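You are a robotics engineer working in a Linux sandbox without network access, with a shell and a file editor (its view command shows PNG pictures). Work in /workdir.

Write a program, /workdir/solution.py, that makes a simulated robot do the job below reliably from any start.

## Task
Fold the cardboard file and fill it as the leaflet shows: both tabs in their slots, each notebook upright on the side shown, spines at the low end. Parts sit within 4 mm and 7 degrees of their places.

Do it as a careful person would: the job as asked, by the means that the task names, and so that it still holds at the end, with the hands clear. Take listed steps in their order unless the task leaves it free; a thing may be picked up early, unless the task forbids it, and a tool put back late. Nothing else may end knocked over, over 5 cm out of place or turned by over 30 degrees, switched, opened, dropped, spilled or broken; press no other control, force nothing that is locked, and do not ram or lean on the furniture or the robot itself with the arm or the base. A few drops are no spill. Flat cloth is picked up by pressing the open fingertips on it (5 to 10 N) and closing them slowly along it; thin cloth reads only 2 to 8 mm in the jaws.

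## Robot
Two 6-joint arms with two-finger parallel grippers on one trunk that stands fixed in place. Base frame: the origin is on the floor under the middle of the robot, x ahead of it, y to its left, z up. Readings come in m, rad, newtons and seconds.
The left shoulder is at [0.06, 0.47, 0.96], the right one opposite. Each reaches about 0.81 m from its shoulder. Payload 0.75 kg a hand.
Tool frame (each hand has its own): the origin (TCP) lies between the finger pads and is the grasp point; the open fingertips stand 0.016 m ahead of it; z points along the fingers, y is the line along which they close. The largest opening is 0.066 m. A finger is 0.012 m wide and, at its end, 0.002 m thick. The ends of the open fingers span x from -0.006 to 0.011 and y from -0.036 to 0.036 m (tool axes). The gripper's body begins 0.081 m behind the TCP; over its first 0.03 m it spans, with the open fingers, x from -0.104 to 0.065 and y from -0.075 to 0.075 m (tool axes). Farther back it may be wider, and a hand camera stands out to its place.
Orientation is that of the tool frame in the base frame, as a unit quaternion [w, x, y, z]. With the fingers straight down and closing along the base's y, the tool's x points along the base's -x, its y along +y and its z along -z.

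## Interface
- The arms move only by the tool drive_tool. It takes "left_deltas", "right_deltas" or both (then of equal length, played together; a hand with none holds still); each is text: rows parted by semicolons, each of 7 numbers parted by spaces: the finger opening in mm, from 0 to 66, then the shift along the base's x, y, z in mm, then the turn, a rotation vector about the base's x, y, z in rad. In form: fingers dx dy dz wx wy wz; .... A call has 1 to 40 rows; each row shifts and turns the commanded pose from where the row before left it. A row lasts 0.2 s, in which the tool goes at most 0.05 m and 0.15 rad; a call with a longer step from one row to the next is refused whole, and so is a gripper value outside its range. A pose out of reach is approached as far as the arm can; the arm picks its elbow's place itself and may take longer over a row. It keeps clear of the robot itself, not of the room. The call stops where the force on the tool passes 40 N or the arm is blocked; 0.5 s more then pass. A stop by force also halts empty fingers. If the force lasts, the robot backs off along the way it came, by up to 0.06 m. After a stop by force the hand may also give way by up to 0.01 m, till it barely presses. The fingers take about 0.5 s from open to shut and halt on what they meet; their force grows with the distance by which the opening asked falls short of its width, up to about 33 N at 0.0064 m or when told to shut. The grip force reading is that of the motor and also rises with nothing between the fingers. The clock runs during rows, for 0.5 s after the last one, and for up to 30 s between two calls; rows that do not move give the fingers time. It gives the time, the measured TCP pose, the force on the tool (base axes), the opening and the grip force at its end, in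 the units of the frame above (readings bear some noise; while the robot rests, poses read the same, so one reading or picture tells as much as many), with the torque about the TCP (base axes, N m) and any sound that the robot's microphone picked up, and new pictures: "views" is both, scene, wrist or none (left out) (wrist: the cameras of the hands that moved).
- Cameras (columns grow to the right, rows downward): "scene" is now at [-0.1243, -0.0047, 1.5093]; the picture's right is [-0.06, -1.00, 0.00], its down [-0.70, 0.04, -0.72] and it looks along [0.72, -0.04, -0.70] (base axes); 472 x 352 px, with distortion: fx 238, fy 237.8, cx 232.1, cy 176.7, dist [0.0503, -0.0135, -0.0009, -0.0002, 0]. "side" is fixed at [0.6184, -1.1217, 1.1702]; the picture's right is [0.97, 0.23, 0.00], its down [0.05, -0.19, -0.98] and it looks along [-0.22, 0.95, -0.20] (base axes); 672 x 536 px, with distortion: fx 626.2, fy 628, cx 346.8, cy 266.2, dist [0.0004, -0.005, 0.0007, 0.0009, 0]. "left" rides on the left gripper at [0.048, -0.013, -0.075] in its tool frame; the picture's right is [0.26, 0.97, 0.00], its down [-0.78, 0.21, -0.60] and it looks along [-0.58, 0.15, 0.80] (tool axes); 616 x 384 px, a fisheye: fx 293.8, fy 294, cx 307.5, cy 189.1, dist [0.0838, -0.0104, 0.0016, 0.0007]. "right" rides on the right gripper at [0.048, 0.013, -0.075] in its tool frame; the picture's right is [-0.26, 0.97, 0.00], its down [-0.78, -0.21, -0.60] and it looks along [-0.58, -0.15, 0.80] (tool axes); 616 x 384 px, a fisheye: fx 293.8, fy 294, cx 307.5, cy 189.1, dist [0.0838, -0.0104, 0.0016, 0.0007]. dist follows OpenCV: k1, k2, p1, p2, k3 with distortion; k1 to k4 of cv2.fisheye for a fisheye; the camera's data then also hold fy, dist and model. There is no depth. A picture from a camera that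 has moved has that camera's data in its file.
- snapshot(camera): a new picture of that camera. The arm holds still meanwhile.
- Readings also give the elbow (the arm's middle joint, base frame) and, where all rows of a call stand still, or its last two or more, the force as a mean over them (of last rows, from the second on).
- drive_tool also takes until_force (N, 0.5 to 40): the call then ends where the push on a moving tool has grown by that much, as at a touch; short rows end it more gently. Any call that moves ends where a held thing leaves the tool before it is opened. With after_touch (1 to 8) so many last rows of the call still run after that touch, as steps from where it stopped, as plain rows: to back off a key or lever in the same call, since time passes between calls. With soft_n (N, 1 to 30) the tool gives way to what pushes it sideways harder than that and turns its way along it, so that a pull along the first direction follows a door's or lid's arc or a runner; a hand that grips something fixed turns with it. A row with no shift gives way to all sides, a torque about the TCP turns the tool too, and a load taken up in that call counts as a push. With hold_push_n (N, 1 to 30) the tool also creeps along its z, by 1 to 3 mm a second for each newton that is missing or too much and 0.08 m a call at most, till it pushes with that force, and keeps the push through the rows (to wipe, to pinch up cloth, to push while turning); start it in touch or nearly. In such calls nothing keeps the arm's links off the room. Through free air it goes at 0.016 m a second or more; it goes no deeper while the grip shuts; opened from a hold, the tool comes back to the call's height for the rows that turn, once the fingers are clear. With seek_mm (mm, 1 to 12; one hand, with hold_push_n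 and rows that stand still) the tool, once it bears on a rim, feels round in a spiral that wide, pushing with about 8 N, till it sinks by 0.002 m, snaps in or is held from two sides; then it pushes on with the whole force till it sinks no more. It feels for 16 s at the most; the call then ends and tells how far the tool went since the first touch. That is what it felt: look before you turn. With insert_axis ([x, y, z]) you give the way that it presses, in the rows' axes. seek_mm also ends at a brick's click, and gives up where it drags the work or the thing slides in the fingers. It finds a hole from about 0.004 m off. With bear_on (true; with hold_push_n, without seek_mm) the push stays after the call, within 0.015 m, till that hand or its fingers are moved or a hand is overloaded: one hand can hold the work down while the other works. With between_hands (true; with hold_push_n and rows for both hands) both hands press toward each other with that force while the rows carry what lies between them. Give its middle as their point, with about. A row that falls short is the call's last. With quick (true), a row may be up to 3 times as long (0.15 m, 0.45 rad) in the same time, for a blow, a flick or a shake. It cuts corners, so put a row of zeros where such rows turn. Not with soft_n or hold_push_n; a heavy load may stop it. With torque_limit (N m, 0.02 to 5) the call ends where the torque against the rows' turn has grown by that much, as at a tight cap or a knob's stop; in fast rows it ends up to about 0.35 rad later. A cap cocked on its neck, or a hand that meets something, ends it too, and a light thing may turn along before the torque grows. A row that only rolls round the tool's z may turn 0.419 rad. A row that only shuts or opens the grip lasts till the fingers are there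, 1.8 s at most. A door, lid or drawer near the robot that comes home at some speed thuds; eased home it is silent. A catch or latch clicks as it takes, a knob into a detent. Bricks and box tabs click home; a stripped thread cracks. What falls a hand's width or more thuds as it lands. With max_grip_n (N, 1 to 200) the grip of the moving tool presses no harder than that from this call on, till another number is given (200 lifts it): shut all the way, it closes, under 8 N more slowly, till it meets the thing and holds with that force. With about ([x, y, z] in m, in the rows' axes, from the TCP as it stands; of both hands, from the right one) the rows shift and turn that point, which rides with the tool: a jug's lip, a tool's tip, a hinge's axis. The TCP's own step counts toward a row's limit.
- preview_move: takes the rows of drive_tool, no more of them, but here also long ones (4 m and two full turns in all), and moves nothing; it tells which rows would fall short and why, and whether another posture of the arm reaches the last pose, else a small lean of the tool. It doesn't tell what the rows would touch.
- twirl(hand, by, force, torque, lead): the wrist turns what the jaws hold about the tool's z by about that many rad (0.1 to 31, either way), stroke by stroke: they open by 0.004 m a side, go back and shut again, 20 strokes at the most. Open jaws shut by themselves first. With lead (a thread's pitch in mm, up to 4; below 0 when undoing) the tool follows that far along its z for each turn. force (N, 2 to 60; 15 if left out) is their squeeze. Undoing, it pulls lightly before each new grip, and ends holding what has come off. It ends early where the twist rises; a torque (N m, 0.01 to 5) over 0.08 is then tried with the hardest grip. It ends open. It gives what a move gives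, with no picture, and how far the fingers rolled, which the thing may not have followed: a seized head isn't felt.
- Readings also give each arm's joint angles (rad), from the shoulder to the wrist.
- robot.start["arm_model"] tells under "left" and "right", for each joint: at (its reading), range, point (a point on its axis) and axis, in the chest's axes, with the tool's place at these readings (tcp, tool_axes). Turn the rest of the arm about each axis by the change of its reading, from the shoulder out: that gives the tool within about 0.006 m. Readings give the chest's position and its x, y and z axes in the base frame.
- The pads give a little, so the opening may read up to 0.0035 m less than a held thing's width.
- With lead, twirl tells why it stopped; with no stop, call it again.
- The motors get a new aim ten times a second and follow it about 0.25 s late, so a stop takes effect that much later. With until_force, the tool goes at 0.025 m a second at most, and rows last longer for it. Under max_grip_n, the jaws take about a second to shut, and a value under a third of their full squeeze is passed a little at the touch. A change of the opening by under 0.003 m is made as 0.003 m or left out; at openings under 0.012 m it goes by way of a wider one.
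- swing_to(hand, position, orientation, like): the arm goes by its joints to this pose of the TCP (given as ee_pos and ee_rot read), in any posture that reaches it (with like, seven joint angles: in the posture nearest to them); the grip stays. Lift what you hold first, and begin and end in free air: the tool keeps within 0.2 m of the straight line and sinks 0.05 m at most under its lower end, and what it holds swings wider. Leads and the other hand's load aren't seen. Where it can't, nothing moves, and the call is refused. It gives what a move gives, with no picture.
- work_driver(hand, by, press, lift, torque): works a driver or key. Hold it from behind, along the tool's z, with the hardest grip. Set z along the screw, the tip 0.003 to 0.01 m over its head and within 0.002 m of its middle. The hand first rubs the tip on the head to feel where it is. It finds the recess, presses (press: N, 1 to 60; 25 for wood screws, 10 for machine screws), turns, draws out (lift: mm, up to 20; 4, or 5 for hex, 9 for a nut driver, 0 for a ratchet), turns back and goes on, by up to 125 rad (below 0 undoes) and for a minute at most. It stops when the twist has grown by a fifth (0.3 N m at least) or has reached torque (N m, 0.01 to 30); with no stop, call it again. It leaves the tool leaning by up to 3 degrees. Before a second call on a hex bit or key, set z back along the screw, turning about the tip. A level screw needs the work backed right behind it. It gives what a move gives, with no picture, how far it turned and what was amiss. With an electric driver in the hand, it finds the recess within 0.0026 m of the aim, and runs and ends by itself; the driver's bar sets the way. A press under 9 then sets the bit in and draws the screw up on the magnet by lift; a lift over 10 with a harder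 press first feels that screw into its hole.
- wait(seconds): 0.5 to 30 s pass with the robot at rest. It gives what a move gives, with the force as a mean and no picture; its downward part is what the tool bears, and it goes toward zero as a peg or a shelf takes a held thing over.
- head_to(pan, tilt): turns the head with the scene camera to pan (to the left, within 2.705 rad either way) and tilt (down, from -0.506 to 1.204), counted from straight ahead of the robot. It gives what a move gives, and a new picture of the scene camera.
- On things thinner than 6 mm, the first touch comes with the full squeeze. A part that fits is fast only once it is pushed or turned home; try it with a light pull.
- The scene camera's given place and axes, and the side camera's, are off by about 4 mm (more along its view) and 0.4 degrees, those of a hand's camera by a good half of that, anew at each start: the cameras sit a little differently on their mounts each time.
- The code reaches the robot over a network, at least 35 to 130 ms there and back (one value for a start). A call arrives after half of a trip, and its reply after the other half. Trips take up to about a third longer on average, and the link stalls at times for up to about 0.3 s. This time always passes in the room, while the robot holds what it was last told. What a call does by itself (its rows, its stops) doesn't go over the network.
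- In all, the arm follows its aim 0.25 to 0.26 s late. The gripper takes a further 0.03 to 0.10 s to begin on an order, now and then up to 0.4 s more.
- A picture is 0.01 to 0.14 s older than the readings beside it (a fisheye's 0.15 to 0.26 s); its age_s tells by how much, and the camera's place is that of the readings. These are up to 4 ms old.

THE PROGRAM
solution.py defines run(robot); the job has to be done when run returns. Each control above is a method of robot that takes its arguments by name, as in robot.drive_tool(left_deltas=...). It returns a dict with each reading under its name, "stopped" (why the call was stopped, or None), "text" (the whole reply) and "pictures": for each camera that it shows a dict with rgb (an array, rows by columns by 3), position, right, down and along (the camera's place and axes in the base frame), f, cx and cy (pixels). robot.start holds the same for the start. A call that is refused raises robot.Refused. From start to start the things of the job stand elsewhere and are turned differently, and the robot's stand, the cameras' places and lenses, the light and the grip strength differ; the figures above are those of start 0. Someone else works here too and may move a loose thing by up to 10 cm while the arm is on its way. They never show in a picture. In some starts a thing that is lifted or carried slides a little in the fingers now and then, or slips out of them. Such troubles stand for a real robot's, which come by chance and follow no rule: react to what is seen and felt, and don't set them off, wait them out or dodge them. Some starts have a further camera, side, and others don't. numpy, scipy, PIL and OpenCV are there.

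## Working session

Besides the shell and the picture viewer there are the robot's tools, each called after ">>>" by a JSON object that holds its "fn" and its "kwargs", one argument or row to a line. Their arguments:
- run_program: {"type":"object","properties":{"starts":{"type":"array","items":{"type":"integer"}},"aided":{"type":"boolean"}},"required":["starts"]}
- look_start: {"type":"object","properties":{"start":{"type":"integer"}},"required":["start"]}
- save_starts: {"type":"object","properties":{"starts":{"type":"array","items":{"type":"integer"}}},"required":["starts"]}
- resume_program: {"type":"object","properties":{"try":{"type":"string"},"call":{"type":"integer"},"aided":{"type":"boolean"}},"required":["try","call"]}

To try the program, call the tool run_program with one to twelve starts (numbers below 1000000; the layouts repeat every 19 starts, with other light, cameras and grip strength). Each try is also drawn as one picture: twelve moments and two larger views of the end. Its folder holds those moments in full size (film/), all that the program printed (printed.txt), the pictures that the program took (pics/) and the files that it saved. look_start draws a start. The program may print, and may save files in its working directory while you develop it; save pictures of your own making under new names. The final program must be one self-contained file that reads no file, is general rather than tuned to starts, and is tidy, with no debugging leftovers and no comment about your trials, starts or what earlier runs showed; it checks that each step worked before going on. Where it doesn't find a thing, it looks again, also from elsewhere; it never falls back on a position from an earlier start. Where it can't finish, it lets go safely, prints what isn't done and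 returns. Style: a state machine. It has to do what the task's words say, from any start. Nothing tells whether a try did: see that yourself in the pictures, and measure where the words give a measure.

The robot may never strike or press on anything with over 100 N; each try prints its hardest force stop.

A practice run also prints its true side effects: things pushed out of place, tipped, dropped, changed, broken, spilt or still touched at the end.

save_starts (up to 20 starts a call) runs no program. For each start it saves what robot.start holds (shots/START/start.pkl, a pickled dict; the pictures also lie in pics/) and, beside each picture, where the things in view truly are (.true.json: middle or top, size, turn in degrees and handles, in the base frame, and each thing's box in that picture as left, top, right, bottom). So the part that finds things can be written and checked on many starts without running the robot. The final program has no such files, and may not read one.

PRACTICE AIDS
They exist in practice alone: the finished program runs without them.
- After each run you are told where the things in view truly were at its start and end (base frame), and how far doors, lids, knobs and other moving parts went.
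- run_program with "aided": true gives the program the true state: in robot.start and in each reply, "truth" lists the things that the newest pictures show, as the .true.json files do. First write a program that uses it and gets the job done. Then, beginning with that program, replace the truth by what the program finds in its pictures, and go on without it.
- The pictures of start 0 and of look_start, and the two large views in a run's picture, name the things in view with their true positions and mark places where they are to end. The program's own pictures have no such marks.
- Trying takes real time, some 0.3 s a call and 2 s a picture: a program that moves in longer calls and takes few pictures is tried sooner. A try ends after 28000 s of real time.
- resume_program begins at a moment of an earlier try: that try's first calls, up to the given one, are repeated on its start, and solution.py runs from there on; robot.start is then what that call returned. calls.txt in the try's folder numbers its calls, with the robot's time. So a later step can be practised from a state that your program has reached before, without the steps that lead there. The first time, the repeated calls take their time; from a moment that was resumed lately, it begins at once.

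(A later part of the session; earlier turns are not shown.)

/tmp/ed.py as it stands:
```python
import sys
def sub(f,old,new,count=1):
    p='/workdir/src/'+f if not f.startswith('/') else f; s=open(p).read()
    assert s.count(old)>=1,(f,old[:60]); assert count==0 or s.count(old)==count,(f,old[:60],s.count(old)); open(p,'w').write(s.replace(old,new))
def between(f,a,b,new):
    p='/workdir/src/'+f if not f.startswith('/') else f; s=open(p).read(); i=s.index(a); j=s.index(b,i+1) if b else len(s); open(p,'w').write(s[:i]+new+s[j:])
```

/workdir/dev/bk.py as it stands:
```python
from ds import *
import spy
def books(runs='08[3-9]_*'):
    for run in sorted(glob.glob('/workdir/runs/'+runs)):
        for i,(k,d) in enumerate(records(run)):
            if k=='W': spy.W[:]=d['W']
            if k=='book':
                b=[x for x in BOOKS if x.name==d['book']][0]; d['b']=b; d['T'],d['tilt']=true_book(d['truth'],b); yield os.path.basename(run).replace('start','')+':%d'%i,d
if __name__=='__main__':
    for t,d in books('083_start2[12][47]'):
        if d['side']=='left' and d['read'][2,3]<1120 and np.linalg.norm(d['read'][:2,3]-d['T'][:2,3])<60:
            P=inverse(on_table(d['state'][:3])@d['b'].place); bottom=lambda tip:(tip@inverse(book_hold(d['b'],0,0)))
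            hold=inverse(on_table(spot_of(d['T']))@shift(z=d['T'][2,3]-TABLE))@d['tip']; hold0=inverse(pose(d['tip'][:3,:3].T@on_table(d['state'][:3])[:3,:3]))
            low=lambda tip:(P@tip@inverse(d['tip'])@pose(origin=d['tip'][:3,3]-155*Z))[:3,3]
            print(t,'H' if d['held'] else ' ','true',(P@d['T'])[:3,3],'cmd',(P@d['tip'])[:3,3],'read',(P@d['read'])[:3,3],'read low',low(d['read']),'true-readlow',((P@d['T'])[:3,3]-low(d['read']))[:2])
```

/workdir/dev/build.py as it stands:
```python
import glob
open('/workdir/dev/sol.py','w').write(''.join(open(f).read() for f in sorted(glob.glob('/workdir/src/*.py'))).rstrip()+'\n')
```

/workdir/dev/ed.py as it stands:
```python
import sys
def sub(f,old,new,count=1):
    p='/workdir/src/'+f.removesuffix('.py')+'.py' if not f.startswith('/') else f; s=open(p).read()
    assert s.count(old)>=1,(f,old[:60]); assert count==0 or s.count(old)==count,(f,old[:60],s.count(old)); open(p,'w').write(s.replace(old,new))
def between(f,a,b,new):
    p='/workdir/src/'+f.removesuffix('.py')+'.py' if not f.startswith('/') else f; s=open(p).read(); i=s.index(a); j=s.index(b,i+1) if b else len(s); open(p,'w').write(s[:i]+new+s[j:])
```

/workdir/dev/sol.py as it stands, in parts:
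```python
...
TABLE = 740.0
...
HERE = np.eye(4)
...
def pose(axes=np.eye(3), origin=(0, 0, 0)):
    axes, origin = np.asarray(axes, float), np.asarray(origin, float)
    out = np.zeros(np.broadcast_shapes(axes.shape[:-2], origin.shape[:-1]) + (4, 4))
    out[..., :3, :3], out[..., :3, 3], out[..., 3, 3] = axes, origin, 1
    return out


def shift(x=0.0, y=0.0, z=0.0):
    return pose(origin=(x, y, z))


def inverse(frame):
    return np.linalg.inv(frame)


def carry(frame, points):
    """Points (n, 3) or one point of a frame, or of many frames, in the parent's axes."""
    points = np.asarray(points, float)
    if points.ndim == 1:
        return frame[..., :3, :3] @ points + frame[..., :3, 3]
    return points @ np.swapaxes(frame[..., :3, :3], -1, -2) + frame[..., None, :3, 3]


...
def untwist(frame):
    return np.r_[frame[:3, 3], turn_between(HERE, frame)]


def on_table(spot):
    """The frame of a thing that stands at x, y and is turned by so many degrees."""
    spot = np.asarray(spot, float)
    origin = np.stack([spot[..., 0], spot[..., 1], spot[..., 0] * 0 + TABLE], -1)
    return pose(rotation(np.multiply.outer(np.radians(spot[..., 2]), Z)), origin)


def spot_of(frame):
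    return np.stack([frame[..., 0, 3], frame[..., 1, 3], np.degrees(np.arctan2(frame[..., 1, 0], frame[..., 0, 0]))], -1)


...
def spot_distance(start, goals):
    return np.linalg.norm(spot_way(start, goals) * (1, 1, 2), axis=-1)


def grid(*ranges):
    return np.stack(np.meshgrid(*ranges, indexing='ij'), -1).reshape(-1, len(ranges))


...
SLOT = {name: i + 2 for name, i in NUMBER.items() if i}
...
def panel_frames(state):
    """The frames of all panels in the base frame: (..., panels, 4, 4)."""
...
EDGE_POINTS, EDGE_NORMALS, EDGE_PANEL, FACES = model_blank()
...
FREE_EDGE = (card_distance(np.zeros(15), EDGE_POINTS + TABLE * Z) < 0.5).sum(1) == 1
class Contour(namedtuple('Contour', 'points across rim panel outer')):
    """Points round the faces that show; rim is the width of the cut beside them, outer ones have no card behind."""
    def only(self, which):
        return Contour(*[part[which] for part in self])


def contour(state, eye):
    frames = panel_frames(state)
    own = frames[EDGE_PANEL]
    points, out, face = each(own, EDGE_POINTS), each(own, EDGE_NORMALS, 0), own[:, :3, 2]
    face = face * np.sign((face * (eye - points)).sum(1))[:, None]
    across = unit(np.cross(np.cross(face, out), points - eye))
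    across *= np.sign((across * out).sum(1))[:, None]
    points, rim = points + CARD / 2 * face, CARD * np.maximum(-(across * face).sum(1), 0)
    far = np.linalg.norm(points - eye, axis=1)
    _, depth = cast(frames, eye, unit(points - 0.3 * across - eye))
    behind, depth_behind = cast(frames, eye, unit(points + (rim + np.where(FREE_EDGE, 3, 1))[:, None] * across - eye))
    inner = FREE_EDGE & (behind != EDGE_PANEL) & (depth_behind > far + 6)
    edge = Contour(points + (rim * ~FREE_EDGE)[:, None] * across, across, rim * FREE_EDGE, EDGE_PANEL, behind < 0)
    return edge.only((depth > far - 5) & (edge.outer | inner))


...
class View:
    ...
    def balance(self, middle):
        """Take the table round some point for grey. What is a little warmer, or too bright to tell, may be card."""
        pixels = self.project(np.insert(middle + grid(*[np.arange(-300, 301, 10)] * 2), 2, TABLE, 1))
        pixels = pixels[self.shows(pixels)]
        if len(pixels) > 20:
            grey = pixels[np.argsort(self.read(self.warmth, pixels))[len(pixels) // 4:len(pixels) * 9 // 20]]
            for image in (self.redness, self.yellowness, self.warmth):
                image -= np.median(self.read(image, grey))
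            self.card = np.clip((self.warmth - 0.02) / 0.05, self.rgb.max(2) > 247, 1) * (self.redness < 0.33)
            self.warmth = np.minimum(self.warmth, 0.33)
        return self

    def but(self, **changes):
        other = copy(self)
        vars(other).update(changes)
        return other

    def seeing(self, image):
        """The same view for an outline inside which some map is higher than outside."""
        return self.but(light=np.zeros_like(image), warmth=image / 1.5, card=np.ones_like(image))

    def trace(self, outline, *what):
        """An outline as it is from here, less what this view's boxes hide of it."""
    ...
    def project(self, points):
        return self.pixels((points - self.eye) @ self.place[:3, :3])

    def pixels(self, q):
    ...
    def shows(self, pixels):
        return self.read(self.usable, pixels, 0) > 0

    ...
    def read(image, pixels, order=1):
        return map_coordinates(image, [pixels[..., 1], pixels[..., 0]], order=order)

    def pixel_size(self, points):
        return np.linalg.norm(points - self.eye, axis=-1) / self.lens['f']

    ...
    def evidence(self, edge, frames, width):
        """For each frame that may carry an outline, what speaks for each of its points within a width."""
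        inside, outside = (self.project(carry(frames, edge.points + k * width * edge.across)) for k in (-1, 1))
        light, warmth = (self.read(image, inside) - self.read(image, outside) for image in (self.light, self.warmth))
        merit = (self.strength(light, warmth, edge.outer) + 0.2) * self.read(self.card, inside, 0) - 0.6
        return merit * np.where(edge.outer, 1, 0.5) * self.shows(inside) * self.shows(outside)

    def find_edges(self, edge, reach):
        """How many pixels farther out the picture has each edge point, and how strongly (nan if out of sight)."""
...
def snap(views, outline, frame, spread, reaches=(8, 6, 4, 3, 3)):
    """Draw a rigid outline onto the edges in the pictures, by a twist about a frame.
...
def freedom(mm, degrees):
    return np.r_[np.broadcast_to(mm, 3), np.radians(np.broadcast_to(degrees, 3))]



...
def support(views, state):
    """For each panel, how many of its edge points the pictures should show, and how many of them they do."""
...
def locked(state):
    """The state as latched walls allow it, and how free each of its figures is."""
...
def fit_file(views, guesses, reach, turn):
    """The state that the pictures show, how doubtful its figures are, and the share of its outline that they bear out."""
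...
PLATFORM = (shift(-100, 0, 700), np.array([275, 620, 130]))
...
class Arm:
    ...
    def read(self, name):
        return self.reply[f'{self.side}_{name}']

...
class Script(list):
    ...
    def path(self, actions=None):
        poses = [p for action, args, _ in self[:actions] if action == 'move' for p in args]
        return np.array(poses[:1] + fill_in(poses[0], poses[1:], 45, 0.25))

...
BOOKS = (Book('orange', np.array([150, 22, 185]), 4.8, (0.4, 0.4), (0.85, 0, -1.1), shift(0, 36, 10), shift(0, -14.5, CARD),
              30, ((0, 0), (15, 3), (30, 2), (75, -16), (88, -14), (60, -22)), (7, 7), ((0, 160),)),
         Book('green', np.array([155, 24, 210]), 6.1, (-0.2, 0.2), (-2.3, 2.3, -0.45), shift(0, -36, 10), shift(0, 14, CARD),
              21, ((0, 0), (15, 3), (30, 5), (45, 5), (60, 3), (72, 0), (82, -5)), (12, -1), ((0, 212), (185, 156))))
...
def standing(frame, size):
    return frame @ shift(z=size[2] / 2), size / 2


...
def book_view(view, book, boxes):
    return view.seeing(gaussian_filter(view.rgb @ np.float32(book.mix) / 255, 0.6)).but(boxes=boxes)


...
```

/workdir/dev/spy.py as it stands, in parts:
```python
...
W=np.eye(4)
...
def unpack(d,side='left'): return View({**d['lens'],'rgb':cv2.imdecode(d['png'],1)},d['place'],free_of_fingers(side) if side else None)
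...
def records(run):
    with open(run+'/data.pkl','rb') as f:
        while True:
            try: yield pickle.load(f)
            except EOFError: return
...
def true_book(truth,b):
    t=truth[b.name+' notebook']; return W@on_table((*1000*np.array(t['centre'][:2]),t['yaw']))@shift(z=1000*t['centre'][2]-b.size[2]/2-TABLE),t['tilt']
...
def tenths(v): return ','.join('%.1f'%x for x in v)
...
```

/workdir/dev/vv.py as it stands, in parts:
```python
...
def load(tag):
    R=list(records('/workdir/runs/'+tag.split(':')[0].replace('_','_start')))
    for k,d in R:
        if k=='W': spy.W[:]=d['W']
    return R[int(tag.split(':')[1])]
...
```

```bash
cd /workdir; cat > dev/edit.py <<'E'
from ed import *
sub('40_view',"pixels = pixels[self.shows(pixels)]\n","pixels = pixels[self.shows(pixels) & (abs(self.read(self.redness, pixels)) < 0.25)]\n")
E
python3 dev/edit.py && python3 dev/build.py; cat > dev/f4.py <<'E'
from ds import *
from multiprocessing import Pool
F=[d for d in pickle.load(open('/tmp/F.pkl','rb')) if d['kind']=='file' or (d['kind']=='book' and d['side']=='left' and not d['held'] and '230' not in d['tag'])]
def prep(d,n=2):
    st=d['true']; boxes=list(d['boxes'])+[PLATFORM]
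    if d['kind']=='book': b=[x for x in BOOKS if x.name==d['book']][0]; boxes=[*d['filed'].values(),*d['arm'],standing(d['frame'],b.size),PLATFORM]
    return [unpack(p,'left').balance(st[:2]).but(boxes=boxes) for p in d['views'][:n]]
def err(t,s): return spot_of(inverse(on_table(t[:3]))@on_table(s[:3]))
def one(i):
    d=F[i]; rng=np.random.default_rng(i); V=prep(d); t=d['true']; g=locked(t)[0]; g[SLOT['side',-1]]=g[SLOT['side',1]]=90
    near=g.copy(); near[:3]+=rng.normal(0,2,3); far=g.copy(); a=rng.uniform(0,7); far[:3]+=(*(rng.uniform(40,100)*np.array([np.cos(a),np.sin(a)])),rng.uniform(-40,40))
    s,doubt,q=fit_file(V,[near],24,9); out=[err(t,s),q,doubt[:2].max(),support(V,t).sum(1)]
    if WIDE:
        s2,_,q2=fit_file(V,[far],24,9); s3,_,q3=fit_file(V,[far],160,60); out+=[q2,np.hypot(*err(t,s2)[:2]),q3,np.hypot(*err(t,s3)[:2])]
    return out
WIDE=len(sys.argv)>1
if __name__=='__main__':
    R=Pool(2).map(one,range(len(F)),1)
    for d,r in zip(F,R): print(d['tag'][4:],d['kind'][0],tenths(r[0]),'q%.2f d%.1f n%d'%(r[1],r[2],r[3][0]),*(['| %.2f(%.0f) wide %.2f(%.0f)'%tuple(r[4:])] if WIDE else []))
    for k in 'fb':
        E=np.array([r[0] for d,r in zip(F,R) if d['kind'][0]==k and r[1]>0.5 and r[3][0]>60]); print(k,len(E),'med',tenths(np.median(E,0)),'p90',tenths(np.percentile(abs(E),90,axis=0)))
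E
time python3 dev/f4.py w
```

```text
230:62 f 0.2,-0.3,-1.0 q0.92 d0.6 n431 | 0.43(64) wide 0.92(0)
230:64 f 0.2,0.9,0.1 q0.98 d0.2 n416 | 0.52(31) wide 0.98(1)
230:66 f -1.1,0.4,0.1 q0.97 d0.3 n367 | 0.46(82) wide 0.97(1)
230:69 f -0.8,-1.4,0.0 q0.95 d0.2 n501 | 0.95(2) wide 0.96(2)
230:72 f -0.7,0.0,-0.1 q0.96 d0.2 n464 | 0.44(69) wide 0.96(1)
230:75 f 0.3,0.1,0.0 q1.00 d0.3 n438 | 0.99(0) wide 1.00(0)
230:78 f -0.9,-2.1,1.1 q0.80 d0.3 n501 | 0.56(95) wide 0.62(38)
230:80 f -0.5,-0.7,0.1 q0.87 d0.2 n455 | 0.39(52) wide 0.87(1)
230:82 f -0.1,0.4,-0.2 q0.71 d0.4 n483 | 0.50(93) wide 0.71(0)
232:50 f 0.1,-0.2,0.4 q0.87 d0.3 n438 | 0.42(87) wide 0.86(0)
232:52 f -0.3,1.2,-0.4 q0.95 d0.2 n432 | 0.44(63) wide 0.96(1)
232:55 f -0.2,-0.0,0.8 q0.91 d0.3 n439 | 0.52(64) wide 0.91(0)
232:59 b -0.6,-0.9,0.5 q0.95 d0.3 n328 | 0.41(98) wide 0.95(1)
232:60 b -0.7,-1.9,0.2 q0.88 d0.3 n327 | 0.30(33) wide 0.05(232)
232:61 b 0.2,-3.1,0.1 q0.81 d0.3 n320 | 0.41(65) wide 0.81(3)
232:62 f 6.8,-0.4,-0.6 q0.80 d0.3 n337 | 0.35(107) wide 0.80(7)
232:63 b 0.4,-1.0,-0.2 q0.91 d0.3 n314 | 0.48(90) wide 0.03(211)
232:66 f 0.1,0.0,-0.0 q0.91 d0.3 n346 | 0.61(13) wide 0.61(13)
232:67 b -0.3,-1.3,-0.4 q0.88 d0.3 n232 | 0.40(112) wide 0.82(4)
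232:71 f 0.2,-1.6,-0.2 q0.88 d0.3 n360 | 0.51(44) wide 0.86(2)
232:72 b -0.7,-1.9,0.2 q0.94 d0.3 n291 | 0.26(104) wide 0.11(222)
232:77 b -0.4,-1.9,0.1 q0.74 d0.3 n269 | 0.42(56) wide 0.78(79)
232:78 b -1.0,-2.1,0.1 q0.91 d0.3 n332 | 0.42(55) wide 0.91(2)
232:79 b -0.6,-2.2,0.4 q0.90 d0.3 n307 | 0.43(67) wide 0.20(140)
232:80 b -0.6,-1.5,0.7 q0.78 d0.3 n305 | 0.63(67) wide 0.00(281)
232:81 f -0.2,0.1,0.1 q0.91 d0.3 n373 | 0.53(28) wide 0.65(18)
232:82 b -0.5,0.8,0.1 q0.94 d0.4 n212 | 0.38(92) wide 0.94(1)
232:83 b -0.5,-0.5,-0.0 q0.87 d0.3 n261 | 0.57(92) wide 0.87(1)
241:54 f 0.2,-0.7,-0.6 q0.99 d0.3 n435 | 0.74(12) wide 0.99(1)
241:56 f 0.0,1.1,0.5 q0.80 d0.3 n438 | 0.32(16) wide 0.80(1)
241:57 f -10.8,2.8,5.9 q0.00 d6.0 n0 | 0.00(52) wide 0.00(37)
241:58 f -37.2,-6.4,4.8 q0.07 d5.2 n54 | 0.06(108) wide 0.36(107)
241:59 f -0.7,12.5,1.5 q0.52 d2.2 n142 | 0.20(42) wide 0.12(70)
241:60 f -0.2,-1.2,0.2 q0.97 d0.2 n468 | 0.40(60) wide 0.97(1)
241:62 f -0.2,-0.7,0.3 q0.97 d0.3 n414 | 0.44(61) wide 0.97(1)
241:64 f 0.1,-0.9,0.0 q0.95 d0.3 n456 | 0.38(30) wide 0.95(1)
241:69 b -0.1,-1.5,-0.6 q0.96 d0.3 n308 | 0.61(52) wide 0.96(1)
241:70 b -0.1,-0.9,-0.0 q0.98 d0.3 n310 | 0.54(34) wide 0.98(1)
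241:71 f 0.0,-0.3,-0.0 q0.98 d0.3 n404 | 0.37(97) wide 0.98(0)
241:72 b -0.3,-1.6,-0.1 q0.92 d0.3 n332 | 0.47(35) wide 0.92(2)
241:77 b -0.5,-1.1,-0.3 q0.95 d0.3 n355 | 0.28(50) wide 0.95(1)
241:78 f -0.2,-0.9,0.0 q0.95 d0.3 n382 | 0.33(83) wide 0.95(1)
241:79 b 0.7,0.1,0.4 q0.94 d0.3 n310 | 0.42(42) wide 0.94(1)
241:80 b -0.2,-1.0,-0.4 q0.95 d0.3 n334 | 0.63(93) wide 0.95(1)
f 24 med -0.2,-0.2,0.0 p90 0.9,1.6,0.9
b 18 med -0.5,-1.4,0.1 p90 0.7,2.1,0.5
real	1m58.776s
user	3m40.442s
sys	0m8.476s
```

```bash
cd /workdir; cat > dev/f5.py <<'E'
from ds import *
import f4
from collections import defaultdict
S=defaultdict(list); names=list(PANELS)
for d in f4.F:
    if d['tag'][4:] in('230:78','230:80','230:82','241:57','241:58','241:59'): continue
    t=d['true']; fr=panel_frames(t); T=on_table(t[:3])
    for v in f4.prep(d,4):
        e=v.trace(contour,t); m,pk=v.find_edges(e,3); m=m*v.pixel_size(e.points); eye=carry(inverse(T),v.eye); P=carry(inverse(T),e.points)
        for i in range(len(m)):
            if np.isnan(pk[i]): continue
            n=names[e.panel[i]]; q=carry(inverse(fr[e.panel[i]]),e.points[i]); j=np.linalg.norm(EDGE_POINTS-q,axis=1)+100*(EDGE_PANEL!=e.panel[i]); j=j.argmin(); nx,ny=EDGE_NORMALS[j,:2]
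            if n=='floor': key='floor',('end' if abs(nx)>.7 else 'side'), 'near' if (P[i,:2]@(eye[:2]*abs(EDGE_NORMALS[j,:2])))>0 else 'far'
            elif n[0]=='side': key='side',('end' if abs(nx)>.7 else 'rim' if ny*n[1]>0 else 'foot'),'near' if eye[1]*n[1]>33 else 'far'
            elif n[0]=='ear': key='ear','',''
            else: key=n[0],('cut' if abs(ny)>.7 else 'root' if nx*n[1]<0 else 'tip'),'near' if eye[0]*n[1]>97 else 'far'
            S[key+('out' if e.outer[i] else 'in',)].append((m[i],pk[i]))
for k in sorted(S):
    a=np.array(S[k]); g=a[:,1]>.25
    if len(a)>60: print('%-32s n%5d found %.2f'%(' '.join(k),len(a),g.mean()),'miss',tenths(np.percentile(a[g,0],[10,25,50,75,90])))
E
python3 dev/f5.py
```

```text
floor side near out              n 1135 found 0.95 miss -1.8,-1.3,-0.3,0.0,0.6
inner cut far in                 n  216 found 0.91 miss -0.7,-0.3,0.0,0.3,1.6
outer cut far out                n 2577 found 0.95 miss -1.9,-1.3,-0.8,0.0,2.2
outer cut near in                n  308 found 0.99 miss -0.4,0.0,1.0,1.7,2.1
outer cut near out               n  679 found 0.96 miss -0.7,-0.5,-0.3,0.0,0.5
outer root near out              n  310 found 0.99 miss -1.9,-1.1,-0.6,0.0,0.3
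outer tip far out                n 1809 found 0.94 miss -0.8,-0.5,-0.3,0.0,0.2
side end near out                n  167 found 0.84 miss -2.2,-1.6,-1.0,-0.3,0.4
side foot near out               n 3146 found 0.90 miss -1.9,-1.1,-0.5,0.0,0.3
side rim far out                 n 1893 found 0.92 miss -1.0,-0.4,0.3,1.1,1.9
side rim near in                 n 3617 found 0.97 miss 0.0,0.3,1.0,1.5,2.0
top root far out                 n 1071 found 0.92 miss -0.5,-0.3,0.0,0.3,0.6
```

```bash
cd /workdir; python3 dev/tf.py '08[28]_*' 1 0; cp -r src dev/src_090; cat > dev/edit.py <<'E'
from ed import *
sub('30_card',"""    edge = Contour(points + (rim * ~FREE_EDGE)[:, None] * across, across, rim * FREE_EDGE, EDGE_PANEL, behind < 0)
""","""    beyond = rim * np.where(FREE_EDGE, 0.5 * (behind >= 0), 1)
    edge = Contour(points + beyond[:, None] * across, across, rim - beyond, EDGE_PANEL, behind < 0)
""")
E
python3 dev/edit.py && python3 dev/build.py;  python3 dev/tf.py '08[28]_*' 1 0; python3 dev/f4.py | tail -2
```

```text
120 bad 21 wide 7 time 3.6
['sid-1', 'ear-1-1', 'ear-11', 'sid1', 'ear1-1', 'ear11', 'out1', 'top1', 'inn1', 'out-1', 'top-1', 'inn-1']
med [-0.  -0.1 -0.1  0.1  0.5  0.5 -0.1  0.3  0.5  0.2 -0.3  0.   0.2  0.1  0. ]
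p90 [4.8 1.2 0.3 1.2 3.4 5.  1.8 2.9 5.  0.9 1.5 0.  1.2 2.4 0. ]
q [  8.4  49.   85.7  96.4 100. ]
120 bad 20 wide 5 time 4.1
['sid-1', 'ear-1-1', 'ear-11', 'sid1', 'ear1-1', 'ear11', 'out1', 'top1', 'inn1', 'out-1', 'top-1', 'inn-1']
med [-0.  -0.1 -0.   0.   0.5  0.4 -0.1  0.4  0.5  0.2 -0.4  0.   0.2  0.   0. ]
p90 [4.8 1.1 0.3 1.2 2.3 3.5 1.7 2.9 4.2 0.9 1.6 0.  1.1 2.5 0. ]
q [ 21.7  47.4  86.1  96.7 100. ]
f 23 med -0.1,-0.4,0.0 p90 0.8,1.4,0.7
b 18 med -0.5,-1.5,-0.0 p90 0.7,2.1,0.5
```

```bash
cd /workdir; cat > dev/f6.py <<'E'
from ds import *
import f4
from multiprocessing import Pool
D=[d for d in f4.F if d['tag'][4:] not in('230:78','230:80','230:82','241:57','241:58','241:59')]
def nominal(t):
    g=locked(t)[0]; g[SLOT['side',-1]]=g[SLOT['side',1]]=90.5; return g
def variant(name,g):
    T=on_table(g[:3])
    def out(eye):
        e=contour(g,eye); P=carry(inverse(T),e.points)
        if name=='all': return e
        if name=='nofoot': return e.only(P[:,2]>5)
        if name=='top': return e.only((P[:,2]>55)&(abs(e.across@Z)>0.0))
    return out
def one(i):
    d=D[i]; V=f4.prep(d); t=d['true']; rng=np.random.default_rng(i); g=nominal(t); g[:3]+=rng.normal(0,1,3)*(1,1,.4); R=[]
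    for name in NAMES:
        F,sl,sh=snap(V,variant(name,g),on_table(g[:3]),freedom((6,6,0.1),(0.01,0.01,3)),(4,3,3)); R.append((*f4.err(t,spot_of(F)),sh))
    return R
NAMES=['all','nofoot','top']
if __name__=='__main__':
    R=np.array(Pool(2).map(one,range(len(D)),1))
    for j,n in enumerate(NAMES):
        for k in 'fb':
            E=R[[d['kind'][0]==k for d in D],j]; print(n,k,'med',np.round(np.median(E,0),2).tolist(),'p90',tenths(np.percentile(abs(E),90,axis=0)),'max',tenths(abs(E).max(0)),'minshare %.2f'%E[:,3].min())
E
python3 dev/f6.py
```

```text
all f med [-0.02, -0.26, 0.07, 0.85] p90 0.5,1.0,0.5,0.9 max 0.9,1.4,0.8,1.0 minshare 0.73
all b med [-0.28, -0.99, 0.09, 0.83] p90 0.6,1.6,0.7,0.9 max 0.6,1.7,0.8,1.0 minshare 0.68
nofoot f med [0.09, -0.21, 0.13, 0.85] p90 0.6,1.6,0.5,0.9 max 0.8,1.9,1.1,1.0 minshare 0.72
nofoot b med [-0.19, -0.71, 0.26, 0.84] p90 0.7,1.6,0.8,0.9 max 1.2,2.0,0.8,1.0 minshare 0.73
top f med [0.09, -0.1, 0.09, 0.84] p90 0.5,1.4,0.4,0.9 max 0.8,1.8,1.2,1.0 minshare 0.72
top b med [-0.26, -0.54, 0.23, 0.86] p90 0.7,1.7,0.6,0.9 max 2.2,1.9,0.6,1.0 minshare 0.74
```

```bash
cd /workdir; cat > dev/h1.py <<'E'
from ds import *
import spy
from multiprocessing import Pool
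H=[]
for run in sorted(glob.glob('/workdir/runs/08[3-9]_*')+glob.glob('/workdir/runs/09*_*')):
    if not os.path.exists(run+'/data.pkl'): continue
    for i,(k,d) in enumerate(records(run)):
        if k=='W': spy.W[:]=d['W']
        if k=='hover' and 'what' in d:
            d['tag']=run[-12:].replace('start','')+':%d'%i
            if isinstance(d['what'][0],str):
                b=[x for x in BOOKS if x.name==d['what'][0]][0]; d['book']=b; d['off']=np.linalg.norm((true_book(d['truth'],b)[0]-d['what'][1])[:2,3])
            else: d['off']=spot_distance(d['what'][0][:3],d['true'][:3])
            H.append(d)
def scores(d,move):
    v=unpack(d['view'],d['side'])
    if 'book' in d:
        b=d['book']; fr=d['what'][1]@move; v=book_view(v,b,d['boxes']); out=partial(book_outline,b,fr)
    else:
        st=d['what'][0].copy(); fr=on_table(st[:3])@move; st[:3]=spot_of(fr); out=partial(contour,st); v=v.but(boxes=[PLATFORM]); 
        if BAL: v=v.balance(st[:2])
    e=v.trace(out); R=[]
    for w,s in ((4,(0,-4,4)),(2,(0,-2,2,-4,4)),(1.5,(0,-1.5,1.5,-3,3))):
        m=v.evidence(e.only(e.outer),pose(origin=grid(s,s,[0])),w); n=np.count_nonzero(m[0]); R.append(m.sum(1).max()/max(n,1))
    R.append(snap([v],out,fr,freedom((4,4,1),(0.1,0.1,1.5)),(9,6,4,3))[2]); R.append(n)
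    return R
BAL=1
def one(i):
    d=H[i]; rng=np.random.default_rng(i); R=[scores(d,HERE)]
    for _ in range(3):
        a=rng.uniform(0,7); r=rng.uniform(20,100); R.append(scores(d,on_table((r*np.cos(a),r*np.sin(a),rng.uniform(-40,40)))@shift(z=-TABLE)))
    return R
if __name__=='__main__':
    R=np.array(Pool(2).map(one,range(len(H)),1)); pickle.dump(R,open('/tmp/H.pkl','wb'))
    for name,sel in (('book',[('book' in d) and d['off']<6 for d in H]),('file',[('book' not in d) and d['off']<6 for d in H])):
        print(name,sum(sel))
        for j in range(5): print('  true',np.round(np.percentile(R[sel,0,j],[0,2,5,10,25,50]),2).tolist(),'moved',np.round(np.percentile(R[sel,1:,j],[50,75,90,95,98,100]),2).tolist())
    print([(d['tag'],round(d['off'])) for d in H if d['off']>=6])
    print([(d['tag'],d['doing'][:14],np.round(r[0],2).tolist()) for d,r in zip(H,R) if d['off']<6 and r[0,3]<0.5])
E
time python3 dev/h1.py
```

```text
book 25
  true [-0.04, -0.01, 0.01, 0.03, 0.15, 0.24] moved [-0.25, -0.18, -0.07, -0.03, 0.21, 0.24]
  true [0.17, 0.19, 0.21, 0.24, 0.38, 0.46] moved [-0.29, -0.24, -0.16, -0.13, -0.01, 0.12]
  true [0.22, 0.23, 0.25, 0.28, 0.41, 0.48] moved [-0.31, -0.26, -0.21, -0.15, -0.08, 0.07]
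  true [0.17, 0.23, 0.3, 0.52, 0.86, 0.96] moved [0.08, 0.16, 0.23, 0.27, 0.29, 0.32]
  true [8.0, 8.48, 9.0, 23.8, 61.0, 69.0] moved [71.0, 109.0, 160.4, 189.4, 225.6, 271.0]
file 109
  true [-0.19, -0.08, 0.07, 0.18, 0.42, 0.51] moved [-0.29, -0.21, -0.1, -0.02, 0.1, 0.4]
  true [-0.22, -0.09, 0.06, 0.17, 0.37, 0.47] moved [-0.35, -0.29, -0.18, -0.13, 0.0, 0.28]
  true [-0.27, -0.13, 0.03, 0.12, 0.35, 0.43] moved [-0.37, -0.32, -0.23, -0.18, -0.06, 0.17]
  true [0.46, 0.56, 0.64, 0.72, 0.84, 0.91] moved [0.1, 0.17, 0.24, 0.29, 0.4, 0.92]
  true [42.0, 43.0, 43.0, 74.0, 85.0, 111.0] moved [121.0, 172.0, 210.4, 238.4, 268.4, 306.0]
[('083_213:5', 6), ('083_217:20', 6), ('083_224:32', 6)]
[('083_213:19', 'green:((72,0),', [0.54, 0.56, 0.54, 0.3, 9.0]), ('088_241:11', 'lift second si', [-0.19, -0.22, -0.27, 0.49, 225.0]), ('088_241:49', 'slide l 360,10', [-0.1, -0.14, -0.15, 0.46, 86.0]), ('088_241:66', 'orange:(75, -1', [0.38, 0.43, 0.41, 0.3, 9.0]), ('088_241:74', 'green:(82, -5)', [0.46, 0.52, 0.49, 0.17, 8.0])]
real	0m36.136s
user	1m7.146s
sys	0m2.977s
```

```bash
cd /workdir; python3 - <<'E'
s=open('dev/h1.py').read()
s=s.replace("R.append(snap([v],out,fr,freedom((4,4,1),(0.1,0.1,1.5)),(9,6,4,3))[2]); R.append(n)","R[0]=len(snap([v],out,fr,freedom((4,4,1),(0.1,0.1,1.5)),(9,6,4,3))[1])/max(8,v.shows(v.project(e.points)).sum()); R.append(snap([v],out,fr,freedom((4,4,1),(0.1,0.1,1.5)),(9,6,4,3))[2]); R.append(n)")
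s=s.replace("r[0,3]<0.5","r[0,0]<0.5")
open('dev/h1.py','w').write(s)
E
python3 dev/h1.py | grep -v '^  true' ; python3 dev/h1.py | grep -A1 '^book\|^file'; python3 dev/vv.py 088_241:61 088_230:71 088_230:79
```

```text
book 25
file 109
[('083_213:5', 6), ('083_217:20', 6), ('083_224:32', 6)]
[('088_241:11', 'lift second si', [0.48, -0.22, -0.27, 0.49, 225.0]), ('088_241:49', 'slide l 360,10', [0.47, -0.14, -0.15, 0.46, 86.0])]
book 25
  true [0.56, 0.69, 0.84, 0.85, 0.9, 0.96] moved [0.08, 0.16, 0.25, 0.29, 0.43, 0.8]
--
file 109
  true [0.47, 0.53, 0.62, 0.71, 0.83, 0.88] moved [0.1, 0.16, 0.23, 0.28, 0.38, 0.95]
```

View /workdir/dev/a.png

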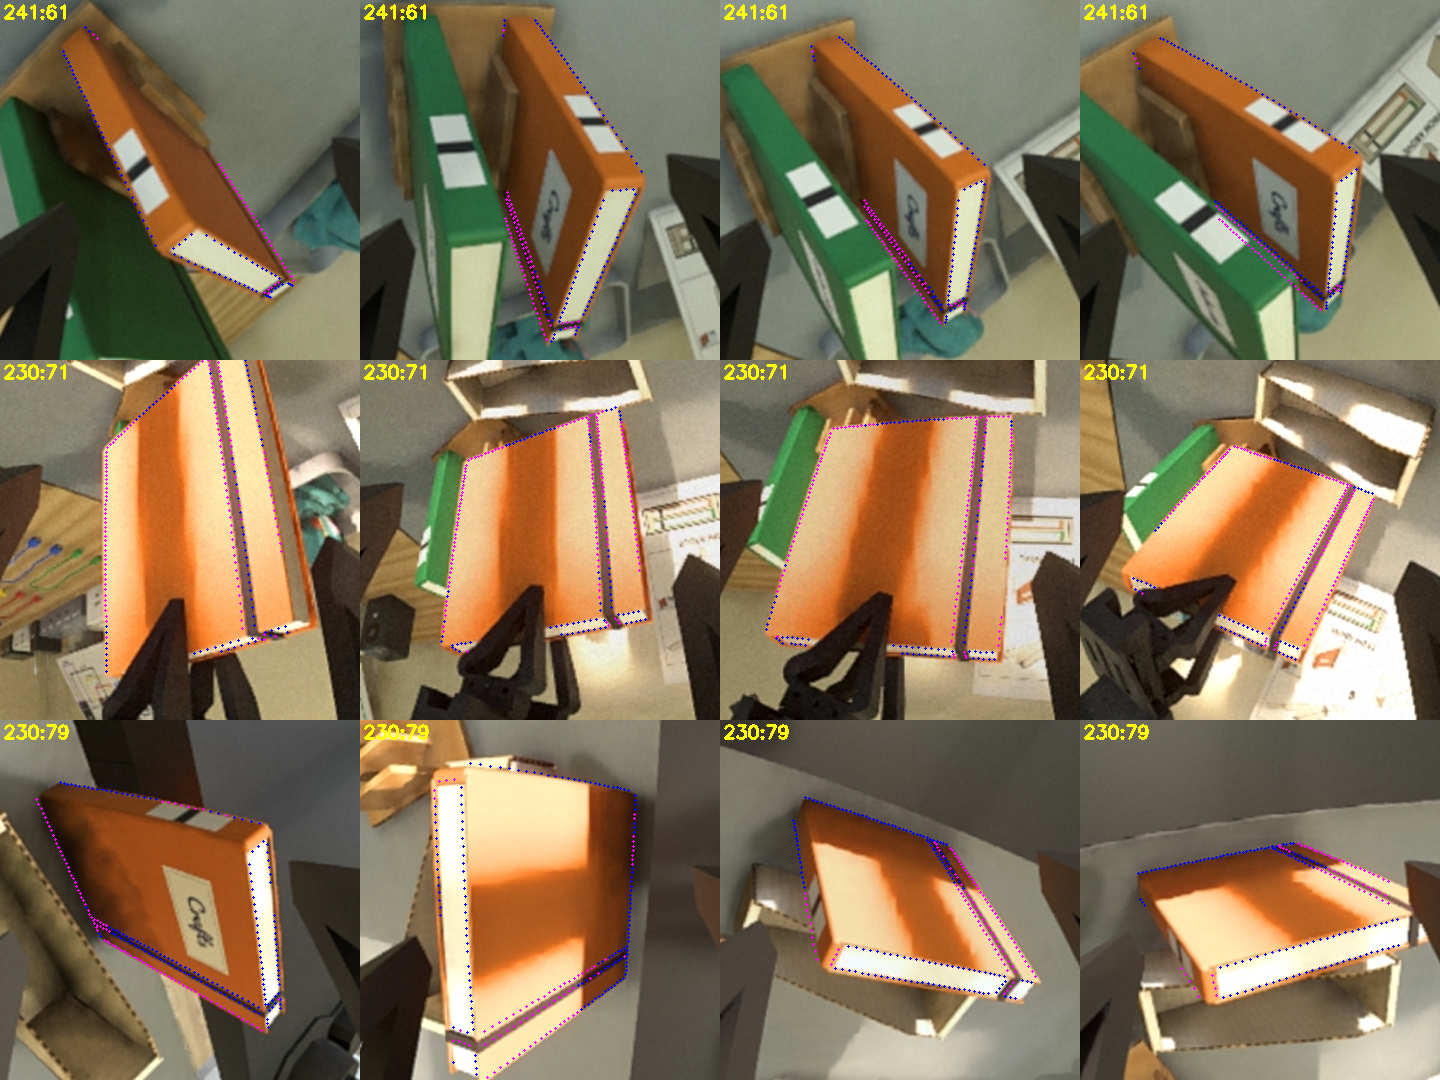

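```bash
cd /workdir; cat dev/nb.py; cat > dev/b1.py <<'E'
from vv import *
for tag,i in (('088_230:71',2),('088_230:79',1),('088_241:61',1)):
    k,d=load(tag); b=BOOKS[0]; v=unpack(d['views'][i],d['side']); T=true_book(d['truth'],b)[0]; s=np.sign(carry(inverse(T),v.eye)[1])
    for z in (60,150):
        P=v.project(carry(T,[(x,s*11,z) for x in (-90,-80,-70,-50,-20,0,20,40,51,62,72,80,90)])); print(tag,' '.join('%d,%d,%d'%tuple(v.rgb[int(y+.5),int(x+.5)]) for x,y in np.clip(P,0,(615,383))))
E
python3 dev/b1.py
```

```text
from bk import *
from multiprocessing import Pool
def one(x):
    t,d=x; b=d['b']; V=[unpack(p,d['side']) for p in d['views']]; T=d['T']; m=shift(z=b.size[2]/2*(not d['held'])); t0=time.time()
    F=(fit_held_book if d['held'] else fit_book)([book_view(v,b,d['boxes']) for v in V],b,d['frame'])
    W=[book_view(v,b,d['boxes']) for v in V]; _,sl,share=snap(W,partial(book_outline,b,F),F,freedom(0.01,0.01),(3,))
    return t,d['side'][0]+b.name[0]+'-H'[d['held']],d['tilt'],untwist(inverse(T@m)@F@m)*(1,1,1,57.3,57.3,57.3),share,(sl[:,:2]**2).sum(0),time.time()-t0,len(V)
if __name__=='__main__':
    for a in sys.argv[2:]: exec(a,vars(sol))
    R=Pool(2).map(one,[x for x in books(sys.argv[1]) if x[1]['views']],1); np.set_printoptions(precision=1)
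    for k in sorted({r[1] for r in R}):
        a=np.array([r[3] for r in R if r[1]==k and r[2]<1.5]); print(k,len(a),'med',np.median(a,0),'p80',np.percentile(abs(a),80,0))
    print('time',np.mean([r[6] for r in R]).round(1),'share',np.percentile([100*r[4] for r in R],(0,5,20,50)))
    for r in R:
        if np.hypot(*r[3][:2])>3 or r[4]<.65 or r[5].min()<15: print(r[0],r[1],r[2],r[3],'%.2f'%r[4],r[5],r[7])
088_230:71 72,125,63 79,126,59 229,198,145 226,188,140 167,78,20 156,75,21 227,156,97 224,193,143 126,86,76 223,198,146 228,200,149 142,126,105 148,137,116
088_230:71 130,94,52 134,100,56 226,168,112 230,158,94 144,70,21 134,71,32 226,127,57 223,173,119 111,76,65 226,174,122 229,179,126 228,220,212 201,163,138
088_230:79 124,118,101 96,87,69 135,63,21 120,53,19 134,63,20 131,62,20 129,61,20 130,61,21 63,28,17 124,58,21 119,57,23 149,141,120 153,147,126
088_230:79 133,130,112 105,75,57 255,239,183 255,235,180 207,103,34 175,90,32 246,132,52 255,229,176 178,138,107 254,233,178 254,233,179 161,150,131 153,147,130
088_241:61 167,96,38 173,99,37 114,60,20 94,52,22 59,33,12 62,35,12 53,28,10 58,31,12 46,26,11 60,35,17 58,65,33 44,94,55 56,122,74
088_241:61 194,203,194 117,72,41 111,58,19 106,57,22 97,106,100 83,88,85 98,103,91 80,43,17 59,36,20 77,46,21 73,45,22 74,68,57 84,108,94
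```

```bash
cd /workdir; cat dev/bk.py; python3 dev/nb.py '088_*'; python3 dev/nb.py '083_*' | tail -12
```

```text
from ds import *
import spy
def books(runs='08[3-9]_*'):
    for run in sorted(glob.glob('/workdir/runs/'+runs)):
        for i,(k,d) in enumerate(records(run)):
            if k=='W': spy.W[:]=d['W']
            if k=='book':
                b=[x for x in BOOKS if x.name==d['book']][0]; d['b']=b; d['T'],d['tilt']=true_book(d['truth'],b); yield os.path.basename(run).replace('start','')+':%d'%i,d
if __name__=='__main__':
    for t,d in books('083_start2[12][47]'):
        if d['side']=='left' and d['read'][2,3]<1120 and np.linalg.norm(d['read'][:2,3]-d['T'][:2,3])<60:
            P=inverse(on_table(d['state'][:3])@d['b'].place); bottom=lambda tip:(tip@inverse(book_hold(d['b'],0,0)))
            hold=inverse(on_table(spot_of(d['T']))@shift(z=d['T'][2,3]-TABLE))@d['tip']; hold0=inverse(pose(d['tip'][:3,:3].T@on_table(d['state'][:3])[:3,:3]))
            low=lambda tip:(P@tip@inverse(d['tip'])@pose(origin=d['tip'][:3,3]-155*Z))[:3,3]
            print(t,'H' if d['held'] else ' ','true',(P@d['T'])[:3,3],'cmd',(P@d['tip'])[:3,3],'read',(P@d['read'])[:3,3],'read low',low(d['read']),'true-readlow',((P@d['T'])[:3,3]-low(d['read']))[:2])
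lg- 7 med [ 0.2  0.3 -0.7 -0.   0.1 -0.1] p80 [0.9 0.5 0.8 0.  0.1 0.5]
lgH 6 med [ 0.2  0.4 -0.3 -0.   0.3 -0.3] p80 [1.2 1.5 0.5 0.5 0.5 0.3]
lo- 11 med [ 0.5  0.1 -0.1 -0.   0.   0.2] p80 [0.8 0.6 0.3 0.  0.1 0.5]
loH 6 med [ 0.3  0.9 -0.4 -0.1  0.4 -0.2] p80 [1.7 1.9 1.1 0.4 0.5 1.4]
rg- 4 med [-0.3  0.1 -0.8  0.1  0.   0.1] p80 [0.6 0.5 1.  0.1 0.  0.2]
ro- 11 med [ 0.1  0.1 -0.3  0.  -0.   0. ] p80 [1.6 0.4 0.4 0.1 0.  0.4]
time 1.4 share [53.1 60.1 68.  91.5]
088_230:71 loH 1 [ 2.   4.2  1.1 -0.2  0.4 -1.9] 0.53 [231.8 109.2] 4
088_230:77 loH 0 [-1.7  1.9 -0.1 -0.   1.  -1.4] 0.60 [170.  222.4] 4
088_230:79 ro- 0 [ 2.  -0.1 -0.3 -0.1 -0.  -0.3] 0.62 [ 99.2 343.6] 4
088_230:81 ro- 0 [ 1.7  0.3 -0.1  0.1  0.  -0.5] 0.63 [120. 393.] 4
088_241:61 ro- 0 [-0.5 -0.4 -0.2 -0.  -0.  -0.4] 0.60 [ 77.5 284.2] 4
088_241:63 ro- 0 [-0.7 -0.1 -0.3  0.  -0.  -0.2] 0.54 [ 89. 256.] 4
083_217:22 loH 1 [-4.6 -1.8 -4.9 -0.5  1.5  0.5] 0.97 [19.  94.7] 2
083_217:23 lo- 0 [0.9 0.9 0.4 0.  0.  0.2] 0.85 [13.1 41. ] 2
083_217:27 loH 2 [-4.5  1.8 -1.1  0.6  2.2 -0.3] 0.96 [16.7 66.3] 2
083_217:30 lo- 0 [ 1.   0.3  0.2 -0.   0.   0.5] 0.78 [10.5 44. ] 2
083_217:31 lo- 0 [ 0.5 -0.2  0.4 -0.   0.  -0.3] 0.78 [15.  30.7] 2
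083_224:8 lo- 0 [ 0.8 -0.5  0.5  0.   0.  -2.2] 1.00 [19.2  4.2] 2
083_224:9 lo- 0 [ 1.6  1.7  0.5 -0.  -0.  -1. ] 0.80 [13.3  3.9] 3
083_224:10 lo- 0 [ 1.3  1.   0.5 -0.  -0.  -0.5] 0.77 [10.7  3.9] 2
083_224:35 rg- 0 [ 5.9 -3.8  9.9  0.1  0.  -0.8] 0.51 [ 31.6 108.9] 2
083_224:37 lgH 1 [ 0.  -1.5 -5.3 -0.4 -0.5  0. ] 0.98 [13.1 43. ] 2
083_224:38 lgH 1 [ 1.  -0.7  6.7  0.1 -1.2  0.1] 1.00 [ 5. 27.] 2
083_224:39 lg- 0 [ 1.1  1.1  0.  -0.1  0.  -0.5] 0.86 [11.1  4. ] 2
```

```bash
cd /workdir; cat > dev/nb2.py <<'E'
from bk import *
from multiprocessing import Pool
def m0(rgb,b): return rgb@np.float32(b.mix)/255
def m1(rgb,b):
    r,g,bl=np.moveaxis(rgb/np.float32(255),2,0); return r-bl-0.3*np.minimum(g,1-g)
def m2(rgb,b):
    r,g,bl=np.moveaxis(rgb/np.float32(255),2,0); return m0(rgb,b)+np.clip((r-0.7)*5,0,1)*np.clip(1.2*(np.minimum(g,r*0.85)-0.5),0,1)*np.clip((r-bl-0.17)*10,0,1)
def m3(rgb,b): return rgb@np.float32((0.85,0.5,-1.6))/255
def m4(rgb,b):
    r,g,bl=np.moveaxis(rgb/np.float32(255),2,0); return r**1.5*1.15-1.15*bl
def m5(rgb,b):
    r,g,bl=np.moveaxis(rgb/np.float32(255),2,0); return m0(rgb,b)+np.maximum(r-0.7,0)*np.clip((r-bl-0.1)*6,0,1)
MAPS=[m0,m1,m2,m3,m5]
def one(x):
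    t,d=x; b=d['b']; V=[unpack(p,d['side']) for p in d['views']]; T=d['T']; m=shift(z=b.size[2]/2*(not d['held'])); R=[]
    for f in MAPS:
        W=[v.seeing(gaussian_filter(f(v.rgb,b),0.6)).but(boxes=d['boxes']) for v in V]
        F=(fit_held_book if d['held'] else fit_book)(W,b,d['frame']); _,sl,share=snap(W,partial(book_outline,b,F),F,freedom(0.01,0.01),(3,))
        R.append((*(untwist(inverse(T@m)@F@m)*(1,1,1,57.3,57.3,57.3))[[0,1,5]],share))
    return R
if __name__=='__main__':
    D=[x for x in books(sys.argv[1]) if x[1]['views'] and x[1]['book']=='orange' and x[1]['tilt']<1.5]; R=np.array(Pool(2).map(one,D,1))
    for j,f in enumerate(MAPS): print(f.__name__,'p80',tenths(np.percentile(abs(R[:,j,:3]),80,0)),'share',np.percentile(100*R[:,j,3],(0,5,20,50)))
    for (t,d),r in zip(D,R):
        if r[0,3]<.7 or '230' in t: print(t,' | '.join(tenths(x[:3])+' %.2f'%x[3] for x in r))
E
python3 dev/nb2.py '088_*'
```

```text
m0 p80 1.2,1.0,0.5 share [53.1 56.3 63.9 86.7]
m1 p80 1.3,1.3,0.4 share [32.7 55.8 69.2 78.6]
m2 p80 1.2,1.6,0.6 share [33.7 56.1 70.3 84. ]
m3 p80 1.3,1.1,0.4 share [33.5 59.4 68.7 86.5]
m5 p80 1.1,1.4,0.5 share [37.  55.9 72.8 84.9]
088_230:67 -1.0,1.1,0.4 0.65 | -1.5,1.3,0.4 0.69 | -0.7,0.9,0.3 0.72 | -1.0,1.1,0.2 0.73 | -0.8,1.1,0.4 0.72
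088_230:70 0.1,0.4,0.4 0.73 | -0.6,0.7,0.4 0.69 | -0.0,0.5,0.3 0.77 | 0.1,0.4,0.4 0.76 | -0.2,0.6,0.3 0.75
088_230:71 2.0,4.2,-1.9 0.53 | -0.2,2.2,-1.6 0.81 | -0.1,1.7,-1.1 0.87 | 1.7,3.9,-1.7 0.59 | -0.0,1.9,-1.1 0.87
088_230:73 1.2,0.1,0.3 0.67 | 1.9,0.5,0.4 0.73 | 2.1,0.3,0.7 0.73 | 1.4,0.2,0.3 0.70 | 2.0,0.3,0.7 0.73
088_230:76 1.6,0.5,0.3 0.68 | 1.9,0.6,0.2 0.78 | 1.7,1.0,-0.1 0.81 | 1.6,0.5,0.3 0.74 | 1.8,0.8,0.0 0.83
088_230:77 -1.7,1.9,-1.4 0.60 | 0.6,1.6,-0.7 0.90 | 0.6,2.0,-0.4 0.84 | -1.1,1.9,-1.3 0.73 | 0.6,1.8,-0.5 0.90
088_230:79 2.0,-0.1,-0.3 0.62 | 2.2,0.0,-0.1 0.73 | 2.2,0.0,-0.2 0.74 | 1.8,-0.1,-0.3 0.66 | 2.3,-0.0,-0.2 0.74
088_230:81 1.7,0.3,-0.5 0.63 | 2.4,0.5,-0.3 0.72 | 2.1,0.4,-0.2 0.74 | 1.8,0.3,-0.5 0.68 | 2.2,0.5,-0.3 0.74
088_241:61 -0.5,-0.4,-0.4 0.60 | -0.6,-0.4,-0.4 0.58 | -0.5,-0.5,-0.4 0.60 | -0.5,-0.3,-0.3 0.67 | -0.5,-0.5,-0.4 0.60
088_241:63 -0.7,-0.1,-0.2 0.54 | -0.8,0.1,0.0 0.55 | -0.7,-0.1,-0.2 0.54 | -0.7,-0.0,-0.1 0.60 | -0.7,-0.1,-0.2 0.54
088_241:65 -0.4,0.1,-0.1 0.68 | -0.4,0.1,-0.1 0.66 | -0.3,0.1,-0.1 0.68 | -0.3,0.1,-0.1 0.70 | -0.2,0.1,-0.2 0.68
088_241:79 0.3,-0.2,0.3 0.69 | -6.8,-20.9,-0.1 0.33 | -8.8,-20.9,-0.1 0.34 | -7.3,-20.9,-0.2 0.33 | -4.9,-20.8,-0.1 0.37
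```

```bash
cd /workdir; for r in 083_start213 086_start213; do echo $r; grep -n -i 'slip\|recover' runs/$r/out.txt | cut -c1-220; grep -i -n 'slid\|slip\|drop' runs/$r/*.txt | grep -v 'out.txt' | cut -c1-260 | head -8; done; ls runs/086_start213
```

```text
083_start213
12: 154 green:((60,3),(185,148),70)(0.32) RECOVER(the green notebook is not where it should be)
15: 179 green:((60,3),(185,148),0)(0.32) slip RECOVER(the green notebook slipped from the fingers)
20: 243 green:((72,0),(185,148),0)(0.41) RECOVER(the green notebook is not where it should be)
runs/083_start213/printed.txt:2:Trouble: the green notebook slipped from the fingers
086_start213
calls.txt
data.pkl
film
film.png
out.txt
pics
printed.txt
solution.py
start.pkl
```

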